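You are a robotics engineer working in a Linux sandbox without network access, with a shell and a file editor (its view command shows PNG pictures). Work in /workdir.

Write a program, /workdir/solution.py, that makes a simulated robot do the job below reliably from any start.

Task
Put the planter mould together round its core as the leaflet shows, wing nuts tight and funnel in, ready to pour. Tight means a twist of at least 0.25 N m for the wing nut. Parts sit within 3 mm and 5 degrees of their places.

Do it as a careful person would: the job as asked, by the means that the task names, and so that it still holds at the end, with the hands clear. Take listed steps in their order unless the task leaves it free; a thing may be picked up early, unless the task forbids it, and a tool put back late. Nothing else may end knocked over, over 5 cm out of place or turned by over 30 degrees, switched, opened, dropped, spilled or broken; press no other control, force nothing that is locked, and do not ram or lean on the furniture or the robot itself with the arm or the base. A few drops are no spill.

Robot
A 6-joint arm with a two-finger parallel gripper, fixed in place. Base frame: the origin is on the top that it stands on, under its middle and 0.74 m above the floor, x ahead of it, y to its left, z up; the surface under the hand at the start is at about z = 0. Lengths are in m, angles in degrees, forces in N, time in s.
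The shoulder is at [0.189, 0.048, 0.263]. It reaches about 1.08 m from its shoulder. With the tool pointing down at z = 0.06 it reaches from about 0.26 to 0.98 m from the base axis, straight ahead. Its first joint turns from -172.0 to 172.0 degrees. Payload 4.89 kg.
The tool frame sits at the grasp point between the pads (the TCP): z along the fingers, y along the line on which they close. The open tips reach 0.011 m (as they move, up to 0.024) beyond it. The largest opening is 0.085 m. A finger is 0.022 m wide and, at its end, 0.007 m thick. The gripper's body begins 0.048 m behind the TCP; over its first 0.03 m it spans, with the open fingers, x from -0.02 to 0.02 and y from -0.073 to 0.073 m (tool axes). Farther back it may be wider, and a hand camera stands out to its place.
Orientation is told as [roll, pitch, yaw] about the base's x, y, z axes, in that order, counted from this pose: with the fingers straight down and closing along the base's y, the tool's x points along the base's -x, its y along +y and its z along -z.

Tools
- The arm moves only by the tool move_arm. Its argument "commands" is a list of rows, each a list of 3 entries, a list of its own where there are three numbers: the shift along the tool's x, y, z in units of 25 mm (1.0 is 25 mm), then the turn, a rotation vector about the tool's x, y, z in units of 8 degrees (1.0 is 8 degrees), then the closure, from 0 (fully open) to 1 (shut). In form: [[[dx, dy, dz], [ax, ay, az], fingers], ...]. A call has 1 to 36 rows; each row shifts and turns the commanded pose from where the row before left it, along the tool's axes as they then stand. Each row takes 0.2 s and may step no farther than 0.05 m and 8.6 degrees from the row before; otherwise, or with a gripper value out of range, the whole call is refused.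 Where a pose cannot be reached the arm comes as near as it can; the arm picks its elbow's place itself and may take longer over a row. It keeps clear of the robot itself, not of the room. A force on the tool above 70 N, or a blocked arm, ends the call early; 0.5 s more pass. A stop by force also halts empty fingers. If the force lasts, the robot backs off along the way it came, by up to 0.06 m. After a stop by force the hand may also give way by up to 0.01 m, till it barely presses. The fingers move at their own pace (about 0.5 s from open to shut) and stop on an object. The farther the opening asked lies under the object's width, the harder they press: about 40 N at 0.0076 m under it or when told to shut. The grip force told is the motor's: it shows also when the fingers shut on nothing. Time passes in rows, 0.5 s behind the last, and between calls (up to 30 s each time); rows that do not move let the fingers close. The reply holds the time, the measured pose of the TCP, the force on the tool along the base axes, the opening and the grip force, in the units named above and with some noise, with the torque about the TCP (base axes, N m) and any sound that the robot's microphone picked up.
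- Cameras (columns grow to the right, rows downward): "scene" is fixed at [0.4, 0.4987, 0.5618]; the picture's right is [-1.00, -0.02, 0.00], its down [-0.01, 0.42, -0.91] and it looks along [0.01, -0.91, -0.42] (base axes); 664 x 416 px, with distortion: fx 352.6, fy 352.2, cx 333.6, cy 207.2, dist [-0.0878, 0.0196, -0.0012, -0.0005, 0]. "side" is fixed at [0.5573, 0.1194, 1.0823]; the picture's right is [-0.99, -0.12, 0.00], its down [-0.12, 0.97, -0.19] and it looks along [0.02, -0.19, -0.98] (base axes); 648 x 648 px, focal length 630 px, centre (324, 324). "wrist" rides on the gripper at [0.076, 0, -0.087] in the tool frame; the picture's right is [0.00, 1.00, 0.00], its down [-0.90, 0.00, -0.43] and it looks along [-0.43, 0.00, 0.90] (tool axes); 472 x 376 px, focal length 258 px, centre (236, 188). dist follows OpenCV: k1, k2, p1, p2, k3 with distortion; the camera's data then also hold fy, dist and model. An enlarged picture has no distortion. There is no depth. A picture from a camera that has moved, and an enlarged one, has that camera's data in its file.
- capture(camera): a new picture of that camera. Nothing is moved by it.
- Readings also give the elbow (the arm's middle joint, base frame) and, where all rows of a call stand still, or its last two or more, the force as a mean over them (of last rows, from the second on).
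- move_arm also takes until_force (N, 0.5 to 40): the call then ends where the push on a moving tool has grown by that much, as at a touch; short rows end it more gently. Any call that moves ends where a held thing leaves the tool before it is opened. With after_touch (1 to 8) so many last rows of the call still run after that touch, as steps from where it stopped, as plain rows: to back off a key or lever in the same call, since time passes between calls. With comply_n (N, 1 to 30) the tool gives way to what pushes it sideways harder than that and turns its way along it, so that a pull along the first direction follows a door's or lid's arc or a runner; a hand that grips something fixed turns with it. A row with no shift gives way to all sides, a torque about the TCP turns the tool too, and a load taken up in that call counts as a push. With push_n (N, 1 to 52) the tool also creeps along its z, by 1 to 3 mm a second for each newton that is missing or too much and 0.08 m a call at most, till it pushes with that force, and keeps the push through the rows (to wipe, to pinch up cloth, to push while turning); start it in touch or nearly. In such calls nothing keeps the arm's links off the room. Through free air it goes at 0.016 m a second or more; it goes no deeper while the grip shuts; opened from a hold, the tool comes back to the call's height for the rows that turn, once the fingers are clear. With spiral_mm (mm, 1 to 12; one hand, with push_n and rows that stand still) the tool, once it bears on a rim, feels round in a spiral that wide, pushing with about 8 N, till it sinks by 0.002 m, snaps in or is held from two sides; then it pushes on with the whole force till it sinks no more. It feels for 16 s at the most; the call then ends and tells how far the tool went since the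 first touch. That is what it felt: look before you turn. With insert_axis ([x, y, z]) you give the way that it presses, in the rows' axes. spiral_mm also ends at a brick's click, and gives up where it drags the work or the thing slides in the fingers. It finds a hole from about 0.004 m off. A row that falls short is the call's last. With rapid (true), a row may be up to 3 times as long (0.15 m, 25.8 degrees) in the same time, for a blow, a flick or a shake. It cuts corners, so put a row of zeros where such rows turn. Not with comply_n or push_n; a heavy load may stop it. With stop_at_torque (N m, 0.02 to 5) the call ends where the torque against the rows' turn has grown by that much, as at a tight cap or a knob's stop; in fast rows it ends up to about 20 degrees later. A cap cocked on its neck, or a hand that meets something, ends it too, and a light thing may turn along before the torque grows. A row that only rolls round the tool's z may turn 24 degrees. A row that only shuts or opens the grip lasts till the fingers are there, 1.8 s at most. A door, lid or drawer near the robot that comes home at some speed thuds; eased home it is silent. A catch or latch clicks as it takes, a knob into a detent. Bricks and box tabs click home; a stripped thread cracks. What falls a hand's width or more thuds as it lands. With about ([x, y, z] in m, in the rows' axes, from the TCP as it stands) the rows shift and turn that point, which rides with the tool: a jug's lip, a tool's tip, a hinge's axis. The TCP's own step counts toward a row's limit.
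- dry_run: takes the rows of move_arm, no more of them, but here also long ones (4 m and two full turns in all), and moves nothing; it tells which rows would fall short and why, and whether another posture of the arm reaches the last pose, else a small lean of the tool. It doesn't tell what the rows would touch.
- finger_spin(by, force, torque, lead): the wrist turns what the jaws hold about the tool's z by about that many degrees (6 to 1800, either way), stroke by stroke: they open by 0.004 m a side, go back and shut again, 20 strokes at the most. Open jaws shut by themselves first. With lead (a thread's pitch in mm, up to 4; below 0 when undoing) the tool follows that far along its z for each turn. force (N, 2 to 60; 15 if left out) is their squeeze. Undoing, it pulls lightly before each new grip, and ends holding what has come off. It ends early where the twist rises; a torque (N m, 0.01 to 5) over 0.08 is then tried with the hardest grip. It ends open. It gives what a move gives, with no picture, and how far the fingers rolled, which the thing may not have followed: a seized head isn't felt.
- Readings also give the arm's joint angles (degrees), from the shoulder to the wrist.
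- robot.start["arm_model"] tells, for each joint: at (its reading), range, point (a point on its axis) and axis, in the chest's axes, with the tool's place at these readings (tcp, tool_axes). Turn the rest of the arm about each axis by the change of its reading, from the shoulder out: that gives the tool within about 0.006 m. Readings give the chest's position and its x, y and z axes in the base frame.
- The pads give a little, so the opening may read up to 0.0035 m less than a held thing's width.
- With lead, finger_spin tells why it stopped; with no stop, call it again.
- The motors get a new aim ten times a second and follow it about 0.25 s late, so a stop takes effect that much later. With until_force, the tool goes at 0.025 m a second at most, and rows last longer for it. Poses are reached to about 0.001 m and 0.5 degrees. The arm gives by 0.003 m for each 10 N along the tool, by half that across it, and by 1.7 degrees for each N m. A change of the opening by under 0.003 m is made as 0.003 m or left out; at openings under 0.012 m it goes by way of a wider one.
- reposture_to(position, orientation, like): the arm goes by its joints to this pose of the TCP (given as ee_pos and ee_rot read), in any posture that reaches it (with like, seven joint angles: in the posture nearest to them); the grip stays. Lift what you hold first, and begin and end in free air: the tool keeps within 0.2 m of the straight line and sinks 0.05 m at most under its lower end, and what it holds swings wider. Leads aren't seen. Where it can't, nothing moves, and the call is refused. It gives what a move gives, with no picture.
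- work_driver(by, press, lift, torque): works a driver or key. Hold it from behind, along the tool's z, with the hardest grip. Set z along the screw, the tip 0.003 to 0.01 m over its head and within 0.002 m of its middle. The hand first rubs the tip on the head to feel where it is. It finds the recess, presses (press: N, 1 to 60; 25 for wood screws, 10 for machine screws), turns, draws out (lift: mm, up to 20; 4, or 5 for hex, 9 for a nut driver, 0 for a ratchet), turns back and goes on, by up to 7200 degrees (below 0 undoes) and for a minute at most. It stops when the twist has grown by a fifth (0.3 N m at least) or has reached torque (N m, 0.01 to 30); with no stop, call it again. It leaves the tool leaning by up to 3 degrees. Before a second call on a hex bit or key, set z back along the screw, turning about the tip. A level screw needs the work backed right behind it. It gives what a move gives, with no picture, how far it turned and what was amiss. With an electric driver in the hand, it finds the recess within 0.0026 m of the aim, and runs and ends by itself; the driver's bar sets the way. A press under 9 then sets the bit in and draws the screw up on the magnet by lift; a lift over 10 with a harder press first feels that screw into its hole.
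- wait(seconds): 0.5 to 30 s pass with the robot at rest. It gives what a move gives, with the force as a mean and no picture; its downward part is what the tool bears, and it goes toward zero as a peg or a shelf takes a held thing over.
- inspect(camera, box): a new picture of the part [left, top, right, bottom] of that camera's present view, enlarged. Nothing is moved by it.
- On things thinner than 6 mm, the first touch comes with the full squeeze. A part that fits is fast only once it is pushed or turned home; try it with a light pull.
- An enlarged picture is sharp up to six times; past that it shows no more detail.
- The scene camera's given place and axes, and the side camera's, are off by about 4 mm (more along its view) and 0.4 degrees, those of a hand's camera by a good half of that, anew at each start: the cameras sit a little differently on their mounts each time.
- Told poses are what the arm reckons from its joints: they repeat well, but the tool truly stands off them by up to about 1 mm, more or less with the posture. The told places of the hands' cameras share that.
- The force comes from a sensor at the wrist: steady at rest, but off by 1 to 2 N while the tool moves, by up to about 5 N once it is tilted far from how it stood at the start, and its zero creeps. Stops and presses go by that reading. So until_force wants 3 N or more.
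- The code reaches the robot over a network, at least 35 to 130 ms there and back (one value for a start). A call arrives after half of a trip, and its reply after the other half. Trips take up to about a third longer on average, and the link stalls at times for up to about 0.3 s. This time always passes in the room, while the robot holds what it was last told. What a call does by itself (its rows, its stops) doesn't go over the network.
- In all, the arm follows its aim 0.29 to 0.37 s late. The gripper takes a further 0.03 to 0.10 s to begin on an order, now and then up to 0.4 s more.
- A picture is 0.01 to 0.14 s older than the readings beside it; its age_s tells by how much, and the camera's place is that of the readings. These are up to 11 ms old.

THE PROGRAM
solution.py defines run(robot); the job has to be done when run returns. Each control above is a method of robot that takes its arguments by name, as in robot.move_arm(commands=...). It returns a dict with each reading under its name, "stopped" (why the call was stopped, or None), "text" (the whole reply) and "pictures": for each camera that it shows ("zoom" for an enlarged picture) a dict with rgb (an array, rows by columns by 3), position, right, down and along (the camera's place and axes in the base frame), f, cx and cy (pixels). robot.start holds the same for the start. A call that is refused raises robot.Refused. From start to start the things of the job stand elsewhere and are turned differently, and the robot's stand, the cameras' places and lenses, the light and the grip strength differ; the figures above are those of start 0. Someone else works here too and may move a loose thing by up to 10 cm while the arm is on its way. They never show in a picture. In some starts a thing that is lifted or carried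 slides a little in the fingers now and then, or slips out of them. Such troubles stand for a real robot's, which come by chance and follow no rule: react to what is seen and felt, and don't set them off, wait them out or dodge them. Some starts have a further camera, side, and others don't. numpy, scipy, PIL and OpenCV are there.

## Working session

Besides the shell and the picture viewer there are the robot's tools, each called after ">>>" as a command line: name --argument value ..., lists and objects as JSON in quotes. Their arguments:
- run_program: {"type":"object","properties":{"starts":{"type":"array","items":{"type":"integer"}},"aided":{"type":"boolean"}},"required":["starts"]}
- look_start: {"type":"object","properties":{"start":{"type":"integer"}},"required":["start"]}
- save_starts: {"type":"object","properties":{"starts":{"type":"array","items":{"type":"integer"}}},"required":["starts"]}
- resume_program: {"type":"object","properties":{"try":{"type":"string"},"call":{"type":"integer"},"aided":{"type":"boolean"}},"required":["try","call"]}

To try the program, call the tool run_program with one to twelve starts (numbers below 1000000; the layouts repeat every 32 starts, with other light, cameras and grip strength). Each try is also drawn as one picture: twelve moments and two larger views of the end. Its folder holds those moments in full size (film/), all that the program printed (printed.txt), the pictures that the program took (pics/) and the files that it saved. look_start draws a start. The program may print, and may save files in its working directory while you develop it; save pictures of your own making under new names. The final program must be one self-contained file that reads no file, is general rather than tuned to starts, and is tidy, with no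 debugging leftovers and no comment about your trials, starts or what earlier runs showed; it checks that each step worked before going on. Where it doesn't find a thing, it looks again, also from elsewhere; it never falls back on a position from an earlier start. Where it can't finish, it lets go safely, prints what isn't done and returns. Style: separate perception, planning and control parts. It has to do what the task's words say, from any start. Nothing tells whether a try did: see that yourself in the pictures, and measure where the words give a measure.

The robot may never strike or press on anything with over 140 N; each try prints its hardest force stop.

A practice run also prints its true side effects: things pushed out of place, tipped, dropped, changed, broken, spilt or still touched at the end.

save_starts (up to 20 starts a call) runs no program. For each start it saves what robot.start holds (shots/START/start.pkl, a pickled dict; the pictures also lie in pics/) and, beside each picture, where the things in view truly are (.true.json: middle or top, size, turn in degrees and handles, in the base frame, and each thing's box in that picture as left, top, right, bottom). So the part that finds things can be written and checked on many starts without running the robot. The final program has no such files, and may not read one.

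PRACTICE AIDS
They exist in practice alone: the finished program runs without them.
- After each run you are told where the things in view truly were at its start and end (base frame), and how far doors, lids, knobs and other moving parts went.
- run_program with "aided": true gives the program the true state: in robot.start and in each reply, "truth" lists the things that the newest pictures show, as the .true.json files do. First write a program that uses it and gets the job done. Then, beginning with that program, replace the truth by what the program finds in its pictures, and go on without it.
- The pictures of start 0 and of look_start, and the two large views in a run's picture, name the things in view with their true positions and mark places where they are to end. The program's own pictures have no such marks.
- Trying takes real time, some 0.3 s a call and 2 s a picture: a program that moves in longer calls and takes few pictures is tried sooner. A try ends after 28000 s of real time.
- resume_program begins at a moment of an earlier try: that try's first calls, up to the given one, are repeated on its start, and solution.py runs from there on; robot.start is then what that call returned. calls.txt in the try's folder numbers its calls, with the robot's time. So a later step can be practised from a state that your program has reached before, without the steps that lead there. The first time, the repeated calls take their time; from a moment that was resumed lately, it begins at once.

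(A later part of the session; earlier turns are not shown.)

```bash
cd /workdir && cat src/c1_pictures.py src/c3_world.py
```

```text
class Part:
    """A part and where it is believed to be."""

    def __init__(self, kind, pose):
        self.kind, self.pose = kind, pose

    @property
    def centre(self):
        return apply(self.pose, self.kind.centre)

    @property
    def points(self):
        return apply(self.pose, self.kind.points)


# ======================================================================================
# Perception: pictures
# ======================================================================================

EDGE_BINS = 12
TABLE_HUE = (0.38, 0.12)
COLOURS = {"grey": (-0.55, -0.1, -0.2, 0.12), "teal": (-9, -0.45, -0.2, 0.2), "blue": (-9, -0.2, -9, -0.18),
           "orange": (0, 9, 0.08, 9), "wood": (-0.45, 0.03, 0.05, 0.45), "brass": (-0.4, 0.12, 0.15, 9),
           "yellow": (-0.35, 0.05, 0.45, 9)}


def widened(mask, pixels):
    return cv2.distanceTransform((~mask).astype(np.uint8), cv2.DIST_L2, 3) <= pixels


class Picture:
    """A picture and its camera. The lens holds that camera's corrections: shift, turn and focal length."""

    def __init__(self, data, lens, mount, opening):
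        self.rgb, self.f, self.lens, self.opening = data["rgb"], data["f"], lens, opening
        self.size = np.array(self.rgb.shape[1::-1])
        self.centre = np.array([data["cx"], data["cy"]]) - 0.5
        u, _, vt = np.linalg.svd(np.stack([data["right"], data["down"], data["along"]], axis=1))
        self.told = frame(u @ vt, data["position"])
        self.tool, self.covers = self.told @ inverse(mount), {}

    @property
    def eye(self):
        return apply(self.told, self.lens[:3])

    def pixels(self, points, change=0.0):
        lens = self.lens + change
        p = apply(inverse(self.told @ twist(lens)), points)
        return self.centre + self.f * (1 + lens[6]) * p[..., :2] / np.maximum(p[..., 2:], MM)

    def contains(self, pixels, border=0):
        return np.all((pixels >= border) & (pixels <= self.size - 1 - border), axis=-1)

    def ground(self, pixel, height):
        """Where a pixel's ray meets a level plane; None if it does not."""
        ray = (self.told @ twist(self.lens))[:3, :3] @ np.r_[(pixel - self.centre) / (self.f * (1 + self.lens[6])), 1]
        return self.eye + ray * (height - self.eye[2]) / ray[2] if ray[2] < -0.1 else None

    def behind_hand(self, points):
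        low, high = hand_boxes(self.opening)[:, :-2]
        eye, points = apply(inverse(self.tool), self.eye), apply(inverse(self.tool), points)
        rays = (points - eye)[:, None] + 1e-12
        a, b = (low - eye) / rays, (high - eye) / rays
        near, far = np.minimum(a, b).max(axis=2), np.maximum(a, b).min(axis=2)
        return np.any((near < far) & (near < 1) & (far > 0), axis=1)

    def mask_of(self, polygons, scale=1.0):
        """The pixels that convex bodies cover, each given by its corners."""
        mask = np.zeros(np.rint(self.size[::-1] * scale).astype(int), np.uint8)
        corners = np.clip((self.pixels(polygons) + 0.5) * scale - 0.5, -3e4, 3e4)
        for outline in np.rint(corners * 4).astype(np.int32):
            cv2.fillConvexPoly(mask, cv2.convexHull(outline) if len(outline) > 3 else outline, 1, shift=2)
        return mask > 0

    @cached_property
    def hand_mask(self):
        low, high = hand_boxes(self.opening)[:, :-4]
        return self.mask_of(apply(self.tool, box_corners(low - MM, high + MM)))

    def silhouette(self, part, scale=1.0):
        mesh = part.kind.rough
        return self.mask_of(apply(part.pose, mesh.triangles[mesh.facing(apply(inverse(part.pose), self.eye))]), scale)

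    def cover(self, part):
        """The pixels that a part takes up, with a seam round them."""
        key = part.pose.tobytes()
        if key not in self.covers:
            shows = self.contains(self.pixels(part.points[::20])).any()
            self.covers[key] = shows and widened(self.silhouette(part), 1 + 3 * MM * self.pixels_per_metre(part.centre))
        return self.covers[key]

    def pixels_per_metre(self, point):
        return self.f / np.linalg.norm(point - self.eye)

    @cached_property
    def hues(self):
        """log(red / green) and log(green / blue), counted from the table top's, and where that top shows."""
        light = np.log(cv2.GaussianBlur(self.rgb.astype(np.float32), (0, 0), 0.8) + 8)
        u, v = light[..., 0] - light[..., 1], light[..., 1] - light[..., 2]
        reddish = (u > 0.2) & (u - v > 0.1) & (v < 0.5 * u + 0.03) & (v > -0.1)
        table = (np.median(u[reddish]), np.median(v[reddish])) if reddish.mean() > 0.03 else TABLE_HUE
        u, v = u - table[0], v - table[1]
        bare = (np.hypot(u / 0.14, (v - 0.25 * u) / 0.07) < 1).astype(np.float32)
        usual = cv2.blur(bare * light[..., 1], (121, 121)) / (cv2.blur(bare, (121, 121)) + 1e-6)
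        return u, v, cv2.medianBlur((bare * (light[..., 1] < usual + 0.3)).astype(np.uint8), 3) > 0

    @property
    def bare(self):
        return self.hues[2]

    def coloured(self, colour):
        (u, v, bare), (u0, u1, v0, v1) = self.hues, COLOURS[colour]
        return ~bare & (u0 < u) & (u < u1) & (v0 < v) & (v < v1)

    @cached_property
    def tone(self):
        return cv2.GaussianBlur(16 * np.sqrt(self.rgb.astype(np.float32)), (0, 0), 1.0)

    @cached_property
    def gradient(self):
        """Strength and direction of the colour gradient, and the least strength that stands out from the grain."""
        gx, gy = (cv2.Sobel(self.tone, cv2.CV_32F, *order) / 8 for order in ((1, 0), (0, 1)))
        xx, yy, xy = (gx * gx).sum(axis=2), (gy * gy).sum(axis=2), (gx * gy).sum(axis=2)
        strength = np.sqrt((xx + yy + np.hypot(xx - yy, 2 * xy)) / 2)
        return strength, np.arctan2(2 * xy, xx - yy) / 2, max(1.0, 2.5 * float(np.percentile(strength, 40)))

    @cached_property
    def edge_distance(self):
        """For each direction, the distance from every pixel to the nearest edge that faces that way."""
        strength, angle, floor = self.gradient
        dx, dy = ((100 * strength * along(angle)).astype(np.int16) for along in (np.cos, np.sin))
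        edges = cv2.Canny(dx, dy, 100 * floor, 150 * floor, L2gradient=True) > 0
        maps = []
        for k in range(EDGE_BINS):
            alike = edges & (np.abs(wrap(np.degrees(angle) - k * 180 / EDGE_BINS, 180)) < 200 / EDGE_BINS)
            maps.append(cv2.distanceTransform((~alike).astype(np.uint8), cv2.DIST_L2, 3))
        return (4 * np.minimum(np.stack(maps), 63)).astype(np.uint8)

    def distance_to_edge(self, pixels, normals):
        bins = np.rint(np.arctan2(normals[:, 1], normals[:, 0]) * EDGE_BINS / np.pi).astype(int) % EDGE_BINS
        x, y = (np.clip(pixels[..., k] + 0.5, 0, self.size[k] - 1).astype(np.int32) for k in (0, 1))
        return self.edge_distance[bins, y, x] * np.float32(0.25)

    def edges_across(self, pixels, normals, reach, count=3):
        """Offsets and weights of the strongest edges along each normal, to a fraction of a pixel."""
        steps, colours = np.arange(-reach - 1.5, reach + 1.51, 0.5), 0.0
        for aside in (-2, 0, 2):
            at = (pixels + aside * normals[:, ::-1] * (-1, 1))[:, None] + steps[:, None] * normals[:, None]
            colours = colours + cv2.remap(self.tone, at.astype(np.float32), None, cv2.INTER_CUBIC,
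                                          borderMode=cv2.BORDER_REPLICATE) / 3
        strength = np.linalg.norm(colours[:, 2:] - colours[:, :-2], axis=2) / self.gradient[2]
        a, b, c = strength[:, :-2], strength[:, 1:-1], strength[:, 2:]
        offsets = steps[2:-2] + 0.25 * (a - c) / np.minimum(a - 2 * b + c, -1e-6)
        weights = np.where((b > a) & (b >= c) & (b > 0.8), b / (b + 3), 0)
        best = np.argsort(-weights, axis=1)[:, :count]
        return np.take_along_axis(offsets, best, 1), np.take_along_axis(weights, best, 1)


# ======================================================================================
# Perception: fitting the parts' edges to pictures
# ======================================================================================

def leeway(x, y, z, roll, pitch, yaw):
    """How far a pose may be off, given in mm and degrees."""
    return np.r_[np.array([x, y, z]) * MM, np.radians([roll, pitch, yaw])]


def visible_edges(picture, parts, others, most=500):
    """Points on those edges of the parts that show in the picture, and the edges' normals there."""
    starts, ends = [], []
    for part in parts:
        mesh = part.kind.mesh
        front = mesh.facing(apply(inverse(part.pose), picture.eye))[mesh.sides]
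        edges = mesh.edges[(front[:, 0] != front[:, 1]) | (mesh.crease & front.any(axis=1))]
        a, b = (apply(part.pose, mesh.vertices[edges[:, k]]) for k in (0, 1))
        pieces = np.ceil(np.linalg.norm(b - a, axis=1) / (4 * MM)).astype(int)
        which = np.repeat(np.arange(len(a)), pieces)
        step = ((b - a) / np.maximum(pieces, 1)[:, None])[which]
        starts.append(a[which] + step * (np.arange(len(which)) - (np.cumsum(pieces) - pieces)[which])[:, None])
        ends.append(starts[-1] + step)
    a, b = np.vstack(starts), np.vstack(ends)
    way = picture.pixels(b) - picture.pixels(a)
    length = np.linalg.norm(way, axis=1) * picture.contains(picture.pixels((a + b) / 2), -20)
    length *= ~picture.behind_hand((a + b) / 2)
    run = np.cumsum(length)
    marks = np.arange(1.0, run[-1], max(3.0, run[-1] / (2 * most)))
    which = np.searchsorted(run, marks)
    points = b[which] + (a - b)[which] * ((run[which] - marks) / length[which])[:, None]
    shown = picture.contains(picture.pixels(points), 4) & ~picture.behind_hand(points)
    rays = unit(points - picture.eye)
    for part in [*parts, *others]:
        near = shown & (np.linalg.norm(np.cross(rays, part.centre - picture.eye), axis=1) < part.kind.radius)
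        if near.any():
            local = inverse(part.pose)
            shown[near] = ~part.kind.mesh.hides(apply(local, picture.eye), apply(local, points[near]))
    return points[shown], unit(way[which][shown])[:, ::-1] * (-1, 1)


class Fit:
    """The rigid motion that lays some parts' edges best on the pictures' edges.

    spread: the leeway of that motion in the frame `about`; others: parts that may hide these;
    lens_spread: the leeway of the camera's corrections, where these are to be found too.
    """

    def __init__(self, parts, pictures, spread, others=(), about=None, lens_spread=np.zeros(7)):
        self.parts, self.pictures, self.others = parts, pictures, others
        self.about = shift(*parts[0].centre) if about is None else about
        spread = np.r_[spread, lens_spread]
        self.scale = np.diag(spread)[:, spread > 0]
        self.x = np.zeros(self.scale.shape[1])
        self.score, self.doubt = 0.0, spread[:6]
        for stage, reach in ((self._search, 1.0), (self._search, 0.25), (self._refine, 4.0), (self._refine, 2.5)):
            views = self._views()
            if sum(len(view[1]) for view in views) < 20:
                self.score = 0.0
                break
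            stage(views, reach)
        self.motion, self.lens_change = self._motion(self.x), (self.scale @ self.x)[6:]
        self.poses = [self.motion @ part.pose for part in parts]

    def _motion(self, x):
        return self.about @ twist(self.scale @ x) @ inverse(self.about)

    def _views(self):
        """For each picture: the edge points' pixels, their normals, and how the pixels move with the unknowns."""
        motion, views = self._motion(self.x), []
        parts = [Part(part.kind, motion @ part.pose) for part in self.parts]
        for picture in self.pictures:
            points, normals = visible_edges(picture, parts, self.others)
            if len(points):
                points = apply(inverse(motion), points)
                at = [picture.pixels(apply(self._motion(x), points), (self.scale @ x)[6:])
                      for x in [self.x, *(self.x + 0.01 * np.eye(len(self.x)))]]
                views.append((picture, at[0], normals, 100 * np.stack([u - at[0] for u in at[1:]], axis=2)))
        return views

    def _search(self, views, reach):
        """Random search, ever closer round the best steps so far."""
        thin = 1 + sum(len(view[1]) for view in views) // 250
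        views = [(picture, *(a[::thin].astype(np.float32) for a in arrays)) for picture, *arrays in views]
        slopes = np.vstack([np.einsum("ij,ijk->ik", normals, slope) for _, _, normals, slope in views])
        effect, axes = np.linalg.eigh(slopes.T @ slopes / len(slopes))
        effect = np.sqrt(np.maximum(effect, 1e-9))
        random, best = np.random.default_rng(0), np.zeros((1, len(self.x)))
        for blur in np.geomspace(max(1.5 * reach * effect.max(), 2.0), 0.7, 6):
            noise = random.standard_normal((1200, len(self.x))) * np.minimum(1.2 * reach, blur / effect) @ axes.T
            steps = np.vstack([best, best[np.arange(1200) % len(best)] + noise]).astype(np.float32)
            tolerance, cost = np.float32(1.5 + 0.4 * blur), 0.0
            for picture, pixels, normals, slope in views:
                moved_to = pixels + (steps @ slope.reshape(-1, len(self.x)).T).reshape(len(steps), -1, 2)
                cost = cost + np.minimum(picture.distance_to_edge(moved_to, normals) / tolerance, 1).sum(axis=1)
            cost = cost / len(slopes) + 0.004 * np.sum((self.x + steps) ** 2, axis=1)
            best = steps[np.argsort(cost)[:24]]
        self.x = self.x + best[0]

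    def _refine(self, views, reach):
        """Robust least squares on the edges near by."""
        slopes = np.vstack([np.einsum("ij,ijk->ik", normals, slope) for _, _, normals, slope in views])
        found = [picture.edges_across(pixels, normals, reach) for picture, pixels, normals, _ in views]
        offsets, strengths = (np.vstack(column) for column in zip(*found))
        step = np.zeros(len(self.x))
        for blur in np.geomspace(0.6 * reach, 0.35 * reach, 6):
            weights = strengths * np.exp(-0.5 * ((offsets - (slopes @ step)[:, None]) / blur) ** 2)
            weights *= 0.1 / blur ** 2 / (weights.sum(axis=1, keepdims=True) + 0.1)
            information = slopes.T @ (slopes * weights.sum(axis=1, keepdims=True)) + np.eye(len(step))
            step = np.linalg.solve(information, slopes.T @ (weights * offsets).sum(axis=1) - self.x)
        self.x = self.x + step
        self.doubt = np.sqrt(np.diag(self.scale @ np.linalg.inv(information) @ self.scale.T))[:6]
        self.score = np.mean(np.concatenate([picture.distance_to_edge(pixels + slope @ step, normals) < 1.6
                                             for picture, pixels, normals, slope in views]))


def locate(parts, picture, spread, others, about=None):
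    """Moves the parts to where a picture shows them, near their believed places; whether it does show them."""
    fit = Fit(parts, [picture], spread, others, about)
    if fit.score < 0.85:
        wider = Fit(parts, [picture], 4 * spread, others, about)
        fit = wider if wider.score > fit.score + 0.06 else fit
    if fit.score < (0.35 if parts[0].kind is NUT else 0.55):
        return False
    for part, pose in zip(parts, fit.poses):
        part.pose = pose
    return True


# ======================================================================================
# Perception: the map of the table and what is known to be on it
# ======================================================================================

class Floor:
    """A grid over the table top that tells what has been in view, what is bare and where something unknown stands."""

    CELL, HALF, CLUTTER_HEIGHT = 0.005, 1.3, 0.06

    def __init__(self):
        steps = np.arange(-self.HALF, self.HALF, self.CELL)
        self.cells = np.stack(np.meshgrid(steps, steps, 0.0), axis=-1)[:, :, 0]
        self.seen, self.bare, self.foreign = np.zeros((3, len(steps), len(steps)), bool)
        self.outline = np.zeros((0, 2))

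    def cells_of(self, picture, mask):
        pixels = picture.pixels(self.cells).astype(np.float32)
        return cv2.remap(mask.astype(np.uint8), pixels, None, cv2.INTER_NEAREST) > 0

    def at(self, mask, points):
        column, row = np.clip(np.rint((points[:, :2] + self.HALF) / self.CELL), 0, len(mask) - 1).astype(int).T
        return mask[row, column]

    def near(self, point, radius):
        return np.linalg.norm(self.cells[..., :2] - point[:2], axis=2) < radius

    def add_bare(self, picture):
        self.seen |= self.cells_of(picture, ~picture.hand_mask)
        self.bare |= self.cells_of(picture, ~widened(~picture.bare | picture.hand_mask, 1))
        self.foreign &= ~self.bare
        solid = cv2.morphologyEx(self.bare.astype(np.uint8), cv2.MORPH_OPEN, np.ones((9, 9))) > 0
        if solid.any():
            self.outline = cv2.convexHull(self.cells[solid, :2].astype(np.float32))[:, 0]

    def add_foreign(self, picture, known):
        """Marks what a picture shows besides the known things; a lone patch on ground once bare is a newcomer."""
        self.foreign &= ~self.cells_of(picture, known & ~picture.hand_mask)
        region = self.region(picture) & ~known
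        for blob in blobs_of(picture, region):
            cells = self.cells_of(picture, blob)
            if region[widened(blob, 2)].all() and np.sum(cells & ~self.bare) < 0.2 * cells.sum():
                self.bare &= ~cells
            self.foreign |= cells & ~self.bare

    def inside(self, margin):
        """The cells that lie some way inside the table's outline."""
        mask = np.zeros(self.bare.shape, np.uint8)
        if len(self.outline):
            cv2.fillConvexPoly(mask, np.rint((self.outline + self.HALF) / self.CELL).astype(np.int32), 1)
        return ~widened(mask == 0, margin / self.CELL)

    def region(self, picture):
        """The pixels in which something on the table may show."""
        cells = self.cells[self.inside(0.012) & self.cells_of(picture, np.ones_like(picture.bare))]
        if len(cells) < 3:
            return np.zeros_like(picture.bare)
        corners = cv2.convexHull(cells[:, :2].astype(np.float32))[:, 0]
        return picture.mask_of(np.c_[corners, np.zeros(len(corners))][None])

    @property
    def occupied(self):
        return cv2.morphologyEx(self.foreign.astype(np.uint8), cv2.MORPH_OPEN, np.ones((3, 3))) > 0

    @property
    def frontier(self):
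        """Where the table may go on, though no picture has shown it."""
        return widened(self.inside(0.03), 0.1 / self.CELL) & ~widened(self.seen, 2)

    def densest(self, mask, radius, near):
        """The middle of the largest group of a mask's cells, the nearer the better; None if the mask is all but empty."""
        mask = cv2.morphologyEx(mask.astype(np.uint8), cv2.MORPH_OPEN, np.ones((3, 3))) > 0
        if not mask.any():
            return None
        amount = cv2.blur(mask.astype(np.float32), (int(2 * radius / self.CELL),) * 2)[mask]
        best = self.cells[mask][np.argmax(np.sqrt(amount) / (0.3 + np.linalg.norm(self.cells[mask] - near, axis=1)))]
        group = self.cells[mask & self.near(best, radius)]
        middle = group.mean(axis=0)
        closest = group[np.argmin(np.linalg.norm(group - middle, axis=1))]
        return middle if np.linalg.norm(closest - middle) < 0.3 * radius else closest

    def clutter(self):
        """Points that fill the room above whatever is unknown."""
        occupied = self.occupied
        top, sides = self.cells[::2, ::2][occupied[::2, ::2]], self.cells[occupied & widened(~occupied, 1)]
        return np.vstack([top + self.CLUTTER_HEIGHT * UP] + [sides + z * UP for z in np.linspace(0.01, self.CLUTTER_HEIGHT, 6)])

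    def leaflet(self):
        """The leaflet stands where a straight edge of its width parts bare table from hidden table; None if nowhere."""
        left, top, width, height = cv2.boundingRect(self.bare.astype(np.uint8))
        window = np.s_[top:top + height, left:left + width]
        bare, hidden = (mask[window].astype(np.float32) for mask in (self.bare, self.inside(0.01) & ~self.bare))
        half, best = LEAFLET.mesh.vertices[:, 0].max(), (0.7, None)
        steps = np.arange(-50, 51) * self.CELL
        for yaw in range(0, 360, 3):
            x, y, _ = apply(turn("z", -yaw), np.stack(np.meshgrid(steps, steps, 0.0), axis=-1)[:, :, 0]).transpose(2, 0, 1)
            along, beside = np.abs(x) < half, np.abs(np.abs(x) - half - 0.012) < 0.012
            front, flanks, edge, back = (mask / mask.sum() for mask in (
                along & (np.abs(y + 0.01) < 0.01), beside & (np.abs(y - 0.012) < 0.012),
                along & (np.abs(y - 0.01) < 0.01), along & (np.abs(y - 0.07) < 0.05)))
            match = cv2.filter2D(bare, -1, 0.35 * front + 0.2 * flanks) + cv2.filter2D(hidden, -1, 0.2 * edge + 0.25 * back)
            _, peak, _, (column, row) = cv2.minMaxLoc(match)
            if peak > best[0]:
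                best = (peak, Part(LEAFLET, shift(*self.cells[window][row, column]) @ turn("z", yaw)))
        return best[1]

    def wall(self, leaflet):
        """The table's edge behind the leaflet, as (normal, offset); it runs square to the longest true edge seen."""
        corners, beyond = cv2.approxPolyDP(self.outline, 0.008, True)[:, 0], ~widened(~self.seen, 4)
        edges = sorted(zip(corners, np.roll(corners, 1, axis=0)),
                       key=lambda edge: -np.linalg.norm(edge[1] - edge[0]) * self.at(beyond, np.linspace(*edge)).mean())
        skews = [wrap(heading(b - a) - heading(leaflet.pose[:3, 1]), 90) for a, b in edges[:3]]
        normal = (turn("z", next((skew for skew in skews if abs(skew) < 10), 0)) @ leaflet.pose)[:3, 1]
        return normal, np.max(leaflet.points @ normal)


class World:
    """What is known to stand on the table: the leaflet, the plate with what is seated on it, and the loose parts.

    A part that has been put into the mould is on trial till it has been seen to sit right; both are (kind, place).
    """

    def __init__(self):
        self.floor, self.wall = Floor(), (np.array([1.0, 0.0, 0.0]), 9.0)
        self.leaflet, self.plate, self.plate_lost = None, None, True
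        self.seated, self.loose, self.on_trial = [], [], None

    @property
    def mould(self):
        if self.plate is None:
            return []
        return [self.plate] + [Part(kind, self.plate.pose @ pose) for kind, pose in self.seated]

    @property
    def newest(self):
        return self.on_trial and Part(self.on_trial[0], self.plate.pose @ self.on_trial[1])

    @property
    def scattered(self):
        return [part for part in (self.leaflet, *self.loose) if part is not None]

    def things(self, but=None):
        return [part for part in self.scattered + self.mould if part is not but]

    def loose_of(self, kind):
        return [part for part in self.loose if part.kind is kind]

    def forget_loose(self):
        for part in self.loose:
            self.floor.foreign |= self.floor.near(part.centre, 0.02)
        self.loose = []

    def clouds(self, but=None):
        return [self.floor.clutter()] + [part.points for part in (*self.things(but), self.newest) if part]

    def locate_mould(self, picture, in_front):
        spread = leeway(1.5, 1.5, 0.5, 0, 0, 0.5)
        self.plate_lost = not locate(self.mould, picture, spread, self.scattered + [in_front] * bool(in_front), about=self.plate.pose)
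        return not self.plate_lost

    def place_leaflet(self, pictures):
        self.leaflet = self.leaflet or self.floor.leaflet()
        if self.leaflet:
            self.leaflet.pose = Fit([self.leaflet], pictures, leeway(8, 6, 0, 0, 0, 1.5), self.loose).poses[0]
            self.wall = self.floor.wall(self.leaflet)

    def observe(self, eyes, refit=()):
        """Takes a picture: forgets the parts that are gone from their places, and names what is not yet explained."""
        picture = eyes.wide()
        for part in refit:
            locate([part], picture, on_table(2, 2, part), self.things(but=part))
        self.floor.add_bare(picture)
        self.loose = [part for part in self.loose if not self._gone(picture, part)]
        self.plate_lost = self.plate_lost or self._gone(picture, self.plate)
        for blob in blobs_of(picture, self.floor.region(picture) & ~hidden_by(picture, self._sure())):
            if np.sum(blob & ~hidden_by(picture, self._sure())) > 0.3 * blob.sum():
                self._identify(eyes, picture, blob)
        self.floor.add_foreign(picture, hidden_by(picture, self._sure()))
        return picture

    def examine(self, eyes, part):
        """Takes a close look at a part and its neighbours; returns the part as it shows now, or None."""
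        if part.points[:, 2].min() > 0.01 and locate([part], eyes.close(part.points), leeway(*[2] * 6), self.things(but=part)):
            return part
        self.loose.remove(part)
        self.observe(eyes, [other for other in self.loose if np.linalg.norm(other.centre - part.centre) < 0.12 + other.kind.radius])
        return next((other for other in self.loose_of(part.kind) if np.linalg.norm(other.centre - part.centre) < 0.03), None)

    def _sure(self):
        return self.scattered if self.plate_lost else self.things()

    def _gone(self, picture, part):
        match = likeness(picture, part, hidden_by(picture, self.things(but=part)))
        return match is not None and match < 0.5

    def _identify(self, eyes, wide, blob):
        pixels = np.argwhere(blob)[:, ::-1]
        picture = eyes.enlarged(pixels, 6 + 0.1 * np.ptp(pixels, axis=0).max())
        ratio = picture.f / wide.f
        placing = np.c_[ratio * np.eye(2), picture.centre - ratio * wide.centre]
        blob = cv2.warpAffine(widened(blob, 2).astype(np.uint8), placing, tuple(picture.size.tolist())) > 0
        for _ in range(4):
            hidden = hidden_by(picture, self._sure())
            rest = sum(blobs_of(picture, blob & ~hidden), np.zeros_like(blob))
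            if not rest.any():
                return
            loaded = self.plate_lost and bool(self.seated)
            grade, part = recognise(picture, rest, hidden, self._sure(), [PLATE] if loaded else KINDS[not self.plate_lost:])
            if part is None or grade < (0.25 if loaded else 0.3 if part.kind is NUT else 0.45):
                return
            if part.kind is not PLATE:
                self.loose.append(part)
            elif not self._take_for_plate(part, picture):
                return

    def _take_for_plate(self, part, picture):
        """Takes a part for the plate, the same way round as before, if what is seated on the plate shows on it."""
        former, self.plate = self.plate, part
        if former and gap(former.pose, part.pose)[1] > 90:
            part.pose = part.pose @ turn("z", 180)
        if not self.locate_mould(picture, self.newest):
            self.plate = former
        return not self.plate_lost
```

```bash
cd /workdir && cat src/d_kinematics.py src/e1_space.py src/e2_grasps.py
```

```text
# ======================================================================================
# Planning: the arm's kinematics
# ======================================================================================

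TOOL_DOWN = frame(np.diag([-1.0, 1.0, -1.0]))


class Kinematics:
    """Closed-form model of the six-joint arm in its elbow-up posture; angles in degrees."""

    FOLDED = 160.5

    def __init__(self, start):
        model, used = start["arm_model"], [0, 1, 3, 4, 5, 6]
        point, axis = np.array(model["point"])[used], np.array(model["axis"])[used]
        self.limits = np.array(model["range"])[used]
        self.base = point[0] + start["chest position"]
        flat = point - np.outer(point @ axis[1], axis[1])
        self.upper, self.fore = np.linalg.norm(flat[2] - flat[1]), np.linalg.norm(flat[3] - flat[2])
        self.aside = (point[5] - point[0]) @ axis[1]
        self.link = (point[4] - point[5]) @ axis[4]
        self.tool = (model["tcp"] - point[4]) @ axis[5]

    @staticmethod
    def _plane(azimuth):
        c, s = np.cos(azimuth), np.sin(azimuth)
        return np.array([c, s, 0.0]), np.array([-s, c, 0.0])

    @staticmethod
    def swing(shoulder):
        """How far the first joint may turn either way before the arm meets the pole behind it."""
        return (np.interp(shoulder, [21, 27, 33, 38, 43, 50, 55], [-106, -108.5, -112, -114.5, -118, -127, -148]),
                np.interp(shoulder, [-30, -14, -12, -3, 4], [60, 74, 81, 105, 121]))

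    def chain(self, q):
        """The tool pose, and the arm's links as capsules: (starts, ends, radii)."""
        q1, q2, q3, q4, q5, q6 = np.radians(q)
        ahead, left = self._plane(q1)
        elbow = self.base + self.upper * (ahead * np.sin(q2) + UP * np.cos(q2))
        wrist = elbow + self.fore * (ahead * np.sin(q2 + q3) + UP * np.cos(q2 + q3))
        pitch = q2 + q3 - q4
        out, down = ahead * np.cos(pitch) - UP * np.sin(pitch), -ahead * np.sin(pitch) - UP * np.cos(pitch)
        knuckle = wrist + self.aside * left
        centre = knuckle + self.link * out
        z = down * np.sin(q5) + left * np.cos(q5)
        x = -out * np.cos(q6) - cross(z, out) * np.sin(q6)
        pose = frame(np.stack([x, cross(z, x), z], axis=1), centre + self.tool * z)
        links = [(self.base - 0.15 * UP, self.base, 0.07),
                 (self.base, self.base + 0.15 * left, 0.07),
                 (self.base + 0.138 * left, elbow + 0.138 * left, 0.06),
                 (elbow + 0.15 * left, elbow, 0.065),
                 (elbow, wrist, 0.05),
                 (wrist - 0.02 * left, knuckle, 0.046),
                 (knuckle - 0.025 * out, centre, 0.046),
                 (centre - 0.025 * z, centre + 0.13 * z, 0.044)]
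        return pose, tuple(np.array(column) for column in zip(*links))

    def solve(self, pose, margin=3.0, bend=12.0):
        """Joint angles for a tool pose; None where it is out of reach or near a joint's end."""
        x, z = pose[:3, 0], pose[:3, 2]
        centre = pose[:3, 3] - self.tool * z - self.base
        radius = np.hypot(centre[0], centre[1])
        if radius < 1.15 * self.aside:
            return None
        q1 = np.arctan2(centre[1], centre[0]) - np.arcsin(self.aside / radius)
        ahead, left = self._plane(q1)
        if abs(z @ left) > 0.93:
            return None
        pitch = np.arctan2(-z @ ahead, -z[2])
        out = ahead * np.cos(pitch) - UP * np.sin(pitch)
        far, high = centre @ ahead - self.link * np.cos(pitch), centre[2] + self.link * np.sin(pitch)
        cosine = (far ** 2 + high ** 2 - self.upper ** 2 - self.fore ** 2) / (2 * self.upper * self.fore)
        if not np.cos(np.radians(self.FOLDED - bend / 4)) < cosine < np.cos(np.radians(bend)):
            return None
        q3 = np.arccos(cosine)
        q2 = np.arctan2(far, high) - np.arctan2(self.fore * np.sin(q3), self.upper + self.fore * cosine)
        q = np.degrees([q1, q2, q3, q2 + q3 - pitch, np.arccos(z @ left), np.arctan2(-x @ cross(z, out), -x @ out)])
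        inside = np.all(q > self.limits[:, 0] + margin) and np.all(q < self.limits[:, 1] - margin)
        return q if inside else None


# ======================================================================================
# Planning: free space and routes
# ======================================================================================

PLINTH_POINTS = surface_points(PLINTH, 12 * MM)
PLINTH_EDGES = np.vstack([np.linspace(*ends, 100) for ends in PLINTH.vertices[PLINTH.edges[PLINTH.crease]]])
POLE, POLE_RADIUS = np.array([-0.08, -0.17, 0.0]), 0.06


def distance_to_links(points, starts, ends, radii):
    """The least distance between some points and some capsules."""
    along = ends - starts
    lengths = np.sum(along * along, axis=1, keepdims=True)
    ahead = along @ points.T - np.sum(along * starts, axis=1, keepdims=True)
    share = np.clip(ahead / lengths, 0, 1)
    squares = np.einsum("ij,ij->i", points, points) - 2 * starts @ points.T + share * (share * lengths - 2 * ahead)
    return np.min(np.sqrt(np.maximum(squares.min(axis=1) + np.sum(starts * starts, axis=1), 0)) - radii)


def distances_to_hand(points, opening):
    """For each box of the hand, its distance from the nearest of some points given in the tool frame."""
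    low, high = hand_boxes(opening)[..., None]
    outside = np.maximum(np.abs(np.ascontiguousarray(points.T) - (low + high) / 2) - (high - low) / 2, 0)
    return np.sqrt(np.min(np.einsum("ijk,ijk->ik", outside, outside), axis=1, initial=1.0))


class Space:
    """What stands round the arm: a cloud of points, the table top, and the wall as (normal, offset)."""

    AMPLE, ELBOW_ROOM = 0.03, 0.02

    def __init__(self, kinematics, clouds, wall):
        self.kinematics, self.wall = kinematics, wall
        self.cloud = np.vstack([PLINTH_POINTS, PLINTH_EDGES, *clouds])
        self.tree = cKDTree(self.cloud)
        things = np.vstack(clouds + [np.array([[9.0, 0.0, 0.0]])])
        self.sparse = things[np.unique(np.floor(things / 0.015), axis=0, return_index=True)[1]]

    def room(self, joints, opening, load=None):
        """The free room round the fingers, and round the rest of the hand, the arm and a load (tool-frame points)."""
        tool, links = self.kinematics.chain(joints)
        near = self.cloud[self.tree.query_ball_point(apply(tool, np.array([0.01, 0, -0.06])), 0.125)]
        corners = apply(tool, box_corners(*hand_boxes(opening)))
        hand = np.minimum(distances_to_hand(apply(inverse(tool), near), opening), corners[..., 2].min(axis=1))
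        normal, offset = self.wall
        starts, ends, radii = (column[2:] for column in links)
        rest = [self.AMPLE, hand[2:].min(), offset - (corners @ normal).max(),
                distance_to_links(self.sparse, starts, ends, radii + self.ELBOW_ROOM),
                distance_to_links(PLINTH_POINTS, starts, ends, radii + 0.003),
                distance_to_links(POLE[None], starts[2:3] * (1, 1, 0), ends[2:3] * (1, 1, 0), 0.09),
                np.min(np.minimum(starts[:, 2], ends[:, 2]) - radii) - 0.01,
                np.min(offset - np.maximum(starts @ normal, ends @ normal) - radii) - 0.01,
                distance_to_links(corners.reshape(-1, 3), *(column[:5] for column in links)) - 0.005,
                distance_to_links(np.array([starts[-1], ends[-1]]), *(column[:4] for column in links)) - 0.055]
        low, high = self.kinematics.swing(joints[1])
        outer = np.vstack([corners.reshape(-1, 3), ends[-3:]])
        rest += [(1 + min(joints[0] - low, high - joints[0])) * 5 * MM,
                 np.linalg.norm((outer - POLE)[:, :2], axis=1).min() - POLE_RADIUS]
        if load is not None:
            points = apply(tool, load)
            rest += [self.tree.query(points, distance_upper_bound=self.AMPLE)[0].min(), points[:, 2].min()]
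        return min(hand[:2].min(), self.AMPLE), min(rest)

    def admits(self, pose, opening, margin):
        joints = self.kinematics.solve(pose)
        return joints is not None and min(self.room(joints, opening)) > margin


class Router:
    """Finds a short free way for the hand, and what it carries, through poses above the way's two ends."""

    LEVELS, CRUISE = (0.0, 0.03, 0.06, 0.09, 0.13, 0.18, 0.25, 0.35), 0.08

    def __init__(self, space, opening, load=None):
        self.space, self.kinematics, self.opening, self.load = space, space.kinematics, opening, load
        self.outline = np.vstack([*box_corners(*hand_boxes(opening)), *([] if load is None else [load])])

    def route(self, start, end):
        """The way's legs, each a list of poses, one a row; None if there is no way."""
        nodes = [self.kinematics.solve(pose, margin=0, bend=0) for pose in (start, end)]
        if nodes[0] is None or nodes[1] is None:
            return None
        self.ends = [(pose[:3, 3], self._room(joints)) for pose, joints in zip((start, end), nodes)]
        nodes = np.array(nodes + [joints for pose in (start, end) for joints in self._above(pose)])
        poses = np.array([self.kinematics.chain(joints)[0] for joints in nodes])
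        steps = poses[:, None, :3, 3] - poses[:, :3, 3]
        lengths = np.linalg.norm(steps, axis=2) / 0.046 + np.linalg.norm(nodes[:, None] - nodes, axis=2) / 25 + 4
        high = np.array([apply(pose, self.outline)[:, 2].min() >= self.CRUISE for pose in poses])
        steep = np.linalg.norm(steps[..., :2], axis=2) < 0.03 + np.abs(steps[..., 2])
        lengths *= steep | (high & high[:, None])
        ways = itertools.chain((self._shortest(nodes, lengths.copy(), margin) for margin in (0.018, 0.008, 0.003)),
                               (self._explore(nodes, margin) for margin in (0.01, 0.003)))
        way = next(filter(None, ways), None)
        return way and [self._rows(a, b) for a, b in zip(way, way[1:])]

    def _above(self, pose):
        """Joint angles for the pose raised, set upright, and drawn toward the middle of the arm's reach."""
        upright = swung(pose, pose[:3, 2], -UP)
        out = (pose[:3, 3] - self.kinematics.base) * (1, 1, 0)
        for level, share, turned in itertools.product(self.LEVELS, (0, 0.15, 0.4, 1), (pose, upright)):
            joints = self.kinematics.solve(shift(*(share * (unit(out) * 0.5 - out) + level * UP)) @ turned, 1.0, 8.0)
            if joints is not None and (turned is pose or gap(pose, upright)[1] > 3):
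                low, high = self.kinematics.swing(joints[1])
                yield np.r_[np.clip(joints[0], low + 6, high - 6), joints[1:]]

    def _shortest(self, nodes, lengths, margin):
        """Takes the shortest way and checks it, striking out what is blocked and shunning its like, till one is free."""
        free = set()
        for _ in range(150):
            before, way = dijkstra(lengths, indices=1, return_predecessors=True)[1], [0]
            while before[way[-1]] >= 0:
                way.append(before[way[-1]])
            if way[-1] != 1:
                return None
            for a, b in [(a, a) for a in way[1:-1]] + list(zip(way, way[1:])):
                if (a, b) not in free and not self._leg_is_free(nodes[a], nodes[b], margin):
                    lengths[[a, b]] *= 1.0 + 0.2 * (np.array([[a], [b]]) > 1) if a != b else 0
                    lengths[a, b] = lengths[b, a] = 0
                    lengths[:, [a, b]] = lengths[[a, b]].T
                    break
                free.add((a, b))
            else:
                return list(nodes[way])
        return None

    def _explore(self, nodes, margin):
        """Grows trees of free legs from the way's two ends, toward random postures, till they meet."""
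        random, trees = np.random.default_rng(0), ([[nodes[0]]], [[nodes[1]]])
        for side in (0, 1) * 200:
            aim = np.clip(random.choice(nodes) + random.normal(0, 12, 6), nodes.min(axis=0), nodes.max(axis=0))
            branch = min(trees[side], key=lambda way: self._length(way[-1], aim))
            tip = branch[-1] + (aim - branch[-1]) * min(1.0, 12 / self._length(branch[-1], aim))
            if self._leg_is_free(branch[-1], tip, margin):
                trees[side].append(branch + [tip])
                facing = min(trees[1 - side], key=lambda way: self._length(way[-1], tip))
                if self._leg_is_free(tip, facing[-1], margin):
                    return self._shortened((branch + [tip] + facing[::-1])[::-1 if side else 1], margin)
        return None

    def _shortened(self, way, margin):
        if len(way) < 3:
            return way
        ahead = next((k for k in range(len(way) - 1, 1, -1) if self._leg_is_free(way[0], way[k], margin)), 1)
        return way[:1] + self._shortened(way[ahead:], margin)

    @staticmethod
    def _length(a, b):
        """Roughly how many centimetres the hand goes between two postures."""
        return np.abs(b - a) @ (0.8, 0.8, 0.6, 0.4, 0.3, 0.12) + 1e-9

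    def _room(self, joints):
        return min(self.space.room(joints, self.opening, self.load))

    def _leg_is_free(self, a, b, margin):
        count = 1 + int(self._length(a, b))
        for k in sorted(range(1, count + 1), key=lambda k: -(k & -k)):
            joints = a + (b - a) * k / count
            place = self.kinematics.chain(joints)[0][:3, 3]
            near_ends = [0.7 * room - 0.5 * MM + 0.25 * np.linalg.norm((place - at) * (1, 1, 0.1)) for at, room in self.ends]
            if self._room(joints) < min(margin, *near_ends):
                return False
        return True

    def _rows(self, a, b):
        count = 1
        while True:
            shares = np.arange(count + 1) / count
            shares -= 0.08 * np.sin(2 * np.pi * shares)
            poses = [self.kinematics.chain(a + (b - a) * share)[0] for share in shares]
            excess = max(np.max(np.divide(gap(p, q), (0.046, 8.0))) for p, q in zip(poses, poses[1:]))
            if excess <= 1:
                return poses[1:]
            count = max(count + 1, int(count * excess))


# ======================================================================================
# Planning: grasps, and the transfers that bring a part to its place
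# ======================================================================================

class Pinch:
    """Where the pads may take a part (mm): the middle, the line of closing, the width there, how far the
    tips go past the middle, the play when open, the most slant against the part's axis, and a cost."""

    def __init__(self, middle, across, width, depth, play, slant=180, cost=0):
        self.middle, self.across = np.array(middle, float) * MM, np.array(across, float)
        self.width, self.depth, self.opening = width * MM, depth * MM, min((width + play) * MM, FULL_OPENING)
        self.slant, self.cost = slant, cost


def directions(count, first=0.0, full=180.0):
    return [turn("z", first + k * full / count)[:3, 0] for k in range(count)]


PINCHES = {
    FOOT: [Pinch((0, 0, 17), way, 50.3, 5, 14) for way in directions(4, 22.5)],
    CORE: [Pinch((0, 0, 51), way, 12, 8, 20) for way in directions(12)]
    + [Pinch((0, 0, 26), way, 35, 9, 20, cost=25) for way in directions(12)],
    SIDE: [Pinch((-0.5, 0, 60.5), (1, 0, 0), 19, 5, 12, slant=2),
           Pinch((-0.5, 0, 57), (1, 0, 0), 20, 8, 20, slant=40, cost=25),
           Pinch((-0.5, 0, 38), (0, 1, 0), 64.8, 8, 18, cost=30)]
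    + [Pinch((-2.7, 15 * side, 57), (0.924, 0.383 * side, 0), 16.6, 8, 22, slant=55, cost=25) for side in (1, -1)],
    COLLAR: [Pinch(44.6 * way + 28 * UP, way, 6.9, 6.5, 16, slant=55) for way in directions(24, full=360)],
    BAR: [Pinch((x, 0, 8), (0, 1, 0), 33.7, 5.5, 20, cost=abs(x) / 2) for x in (0, 25, -25, 50, -50)],
    NUT: [Pinch((0, 0, 14.5), turn("y", angle)[:3, 0], 42, 8, 14, cost=4 * abs(angle)) for angle in (0, -12, 12)],
    FUNNEL: [Pinch((0, 0, 41), way, 52, 8, 18) for way in directions(12)],
}


class Grasp:
    """A pinch and the tool's pose in the part's frame."""

    def __init__(self, kind, pinch, tool):
        self.kind, self.pinch, self.tool = kind, pinch, tool
        self.slant = np.degrees(np.arccos(np.clip(-tool[2, 2], -1, 1)))

    @property
    def load(self):
        return apply(inverse(self.tool), self.kind.points[::3])

    @cached_property
    def fits(self):
        """Whether the hand, open and shut, keeps clear of the part that it takes."""
        points = apply(inverse(self.tool), self.kind.points)
        wide, shut = (distances_to_hand(points, w) for w in (self.pinch.opening, self.pinch.width))
        return wide.min() > 2.5 * MM and shut[2:].min() > 4 * MM


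def grasps_of(kind, pose):
    """The ways to take a part as it lies: from above or tilted about the line of closing, which is level.

    Close to the table, a tilted hand takes the part with the lower corners of its pads.
    """
    grasps, local = [], inverse(pose)
    for pinch in PINCHES[kind]:
        across, middle = pose[:3, :3] @ pinch.across, apply(pose, pinch.middle)
        if abs(across[2]) > 0.32:
            continue
        above, height = frame(pos=middle) @ turn("z", heading(across) - 90) @ TOOL_DOWN, middle[2] - 1.6 * MM
        for tilt in range(-60, 61, 2 if kind is NUT else 5):
            c, s = np.cos(np.radians(tilt)), abs(np.sin(np.radians(tilt))) + 1e-9
            depth = min(pinch.depth, max((height - PAD_HALF * s) / c, 0.9 * height / (s + c)))
            inside = min(PAD_HALF, (height - depth * c + 1e-9) / s)
            tool = above @ turn("y", tilt) @ shift(np.sign(tilt) * (PAD_HALF - inside), 0, depth - finger_reach(pinch.width))
            if min(depth, inside) > 3.3 * MM:
                grasps += [Grasp(kind, pinch, local @ tool @ turn("z", roll)) for roll in (0, 180)]
    return [grasp for grasp in grasps if grasp.slant <= grasp.pinch.slant]


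def backed_off(tool, distance):
    return tool @ shift(z=-distance)


class Stop:
    """A pose for a part to be taken from or put in: how far above it the part is clear of everything,
    how far the tool may be tilted there, and the ways to take the part from there."""

    def __init__(self, pose, entry=0.0, tilt=65, cost=0.0, grasps=None):
        self.pose, self.entry, self.tilt, self.cost, self.grasps = pose, entry, tilt, cost, grasps


class Planner:
    """Finds a grasp that suits both where a part lies and where it is to go, by way of the table if need be."""

    APPROACH, HOVER, EFFORT = 0.055, 0.008, 6000
    STEADY_RESTS = {CORE: [0, 1], SIDE: [0, 1], NUT: [0, 1], FUNNEL: [1, 2]}

    def __init__(self, space, part, goals, spots, shunned=()):
        self.space, self.goals, self.shunned = space, goals, list(shunned)
        self.start = Stop(part.pose, entry=0.017, grasps=grasps_of(part.kind, part.pose))
        self.stages, self.ratings, self.onward, self.effort = [], {}, {}, 0
        for rest in self.STEADY_RESTS.get(part.kind, [0]):
            grasps = grasps_of(part.kind, part.kind.rests[rest])
            self.stages += [Stop(part.kind.lying(rest, x, y, yaw), cost=8 * rank + 10 * rest, grasps=grasps)
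                            for rank, (x, y) in enumerate(spots) for yaw in range(0, 360, 30)]

    def first_transfer(self):
        """(grasp, stop) for the first of as few transfers as may be; None if there is no way."""
        for count in (1, 2, 3):
            for _ in range(4):
                found = self._transfer(self.start, count, choices=10)
                if found is None:
                    break
                grasp, stop = found
                lifted, hovering = (shift(z=s.entry + self.HOVER) @ s.pose @ grasp.tool for s in (self.start, stop))
                if Router(self.space, grasp.pinch.width, grasp.load).route(lifted, hovering):
                    return found
                self.shunned.append(self.start.pose @ grasp.tool)
        return None

    def _leads_on(self, stage, count):
        if (stage, count) not in self.onward:
            self.onward[stage, count] = count == 0 or self._transfer(stage, count, choices=1) is not None
        return self.onward[stage, count]

    def _transfer(self, start, count, choices):
        """The best of the first few pairs of grasp and stop from which the goal is reached in count transfers."""
        grasps, stops = start.grasps, self.goals if count == 1 else self.stages
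        if not grasps or not stops:
            return None
        tools = np.array([grasp.tool for grasp in grasps])
        picks, places = start.pose @ tools, np.array([stop.pose for stop in stops])[:, None] @ tools
        costs = self._awkwardness(picks, start.tilt) + self._awkwardness(places, np.array([[stop.tilt] for stop in stops]))
        costs += [grasp.pinch.cost for grasp in grasps] + np.array([[stop.cost] for stop in stops])
        costs += np.random.default_rng(0).random(costs.shape)
        for tool in self.shunned:
            costs += [60 * (gap(pick, tool)[1] < 20) for pick in picks]
        found = [(np.inf, None)]
        for j, i in zip(*np.unravel_index(np.argsort(costs, axis=None), costs.shape)):
            if costs[j, i] >= min(cost for cost, _ in found) or len(found) > choices:
                break
            if self.onward.get((stops[j], count - 1), True) and self.ratings.get((grasps[i], stops[j]), True):
                taking = self._rating(grasps[i], start)
                putting = taking and self._rating(grasps[i], stops[j])
                if putting and self._leads_on(stops[j], count - 1):
                    swing = 0.04 * abs(taking[1][5] - putting[1][5])
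                    found.append((costs[j, i] + taking[0] + putting[0] + swing, (grasps[i], stops[j])))
        return min(found, key=lambda entry: entry[0])[1]

    @staticmethod
    def _awkwardness(tools, most_tilt):
        """The cost of tool poses for being tilted, the more so with the camera on the lower side."""
        share = np.degrees(np.arccos(np.clip(-tools[..., 2, 2], -1, 1))) / most_tilt
        return np.where(share > 1, np.inf, 65 * share * (1 + share) + 40 * np.maximum(-tools[..., 2, 0], 0) ** 2)

    def _rating(self, grasp, stop):
        if (grasp, stop) not in self.ratings:
            self.ratings[grasp, stop] = self._rate(grasp, stop)
        return self.ratings[grasp, stop]

    def _rate(self, grasp, stop):
        """A penalty for being cramped or stretched, and the joint angles; None if the hand cannot get there."""
        tool, opening = stop.pose @ grasp.tool, grasp.pinch.opening
        heights = apply(tool, box_corners(*hand_boxes(opening)))[..., 2]
        if heights[:2].min() < 1.0 * MM or heights[2:].min() < 4 * MM:
            return None
        poses = [tool, shift(z=stop.entry + self.HOVER) @ tool, backed_off(tool, 0.02), backed_off(tool, self.APPROACH)]
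        solutions = list(itertools.takewhile(lambda joints: joints is not None,
                                             (self.space.kinematics.solve(pose, margin=6.0) for pose in poses)))
        if len(solutions) < len(poses) or self.effort > self.EFFORT:
            return None
        self.effort += 1
        least = 1.0
        for joints in solutions:
            fingers, rest = self.space.room(joints, opening)
            if fingers < 0.9 * MM or rest < 4 * MM:
                return None
            least = min(least, rest)
        stretch = max(0.0, 30 - min(joints[2] for joints in solutions))
        return (1500 * max(0.0, 0.02 - least) + stretch, solutions[0]) if grasp.fits else None
```

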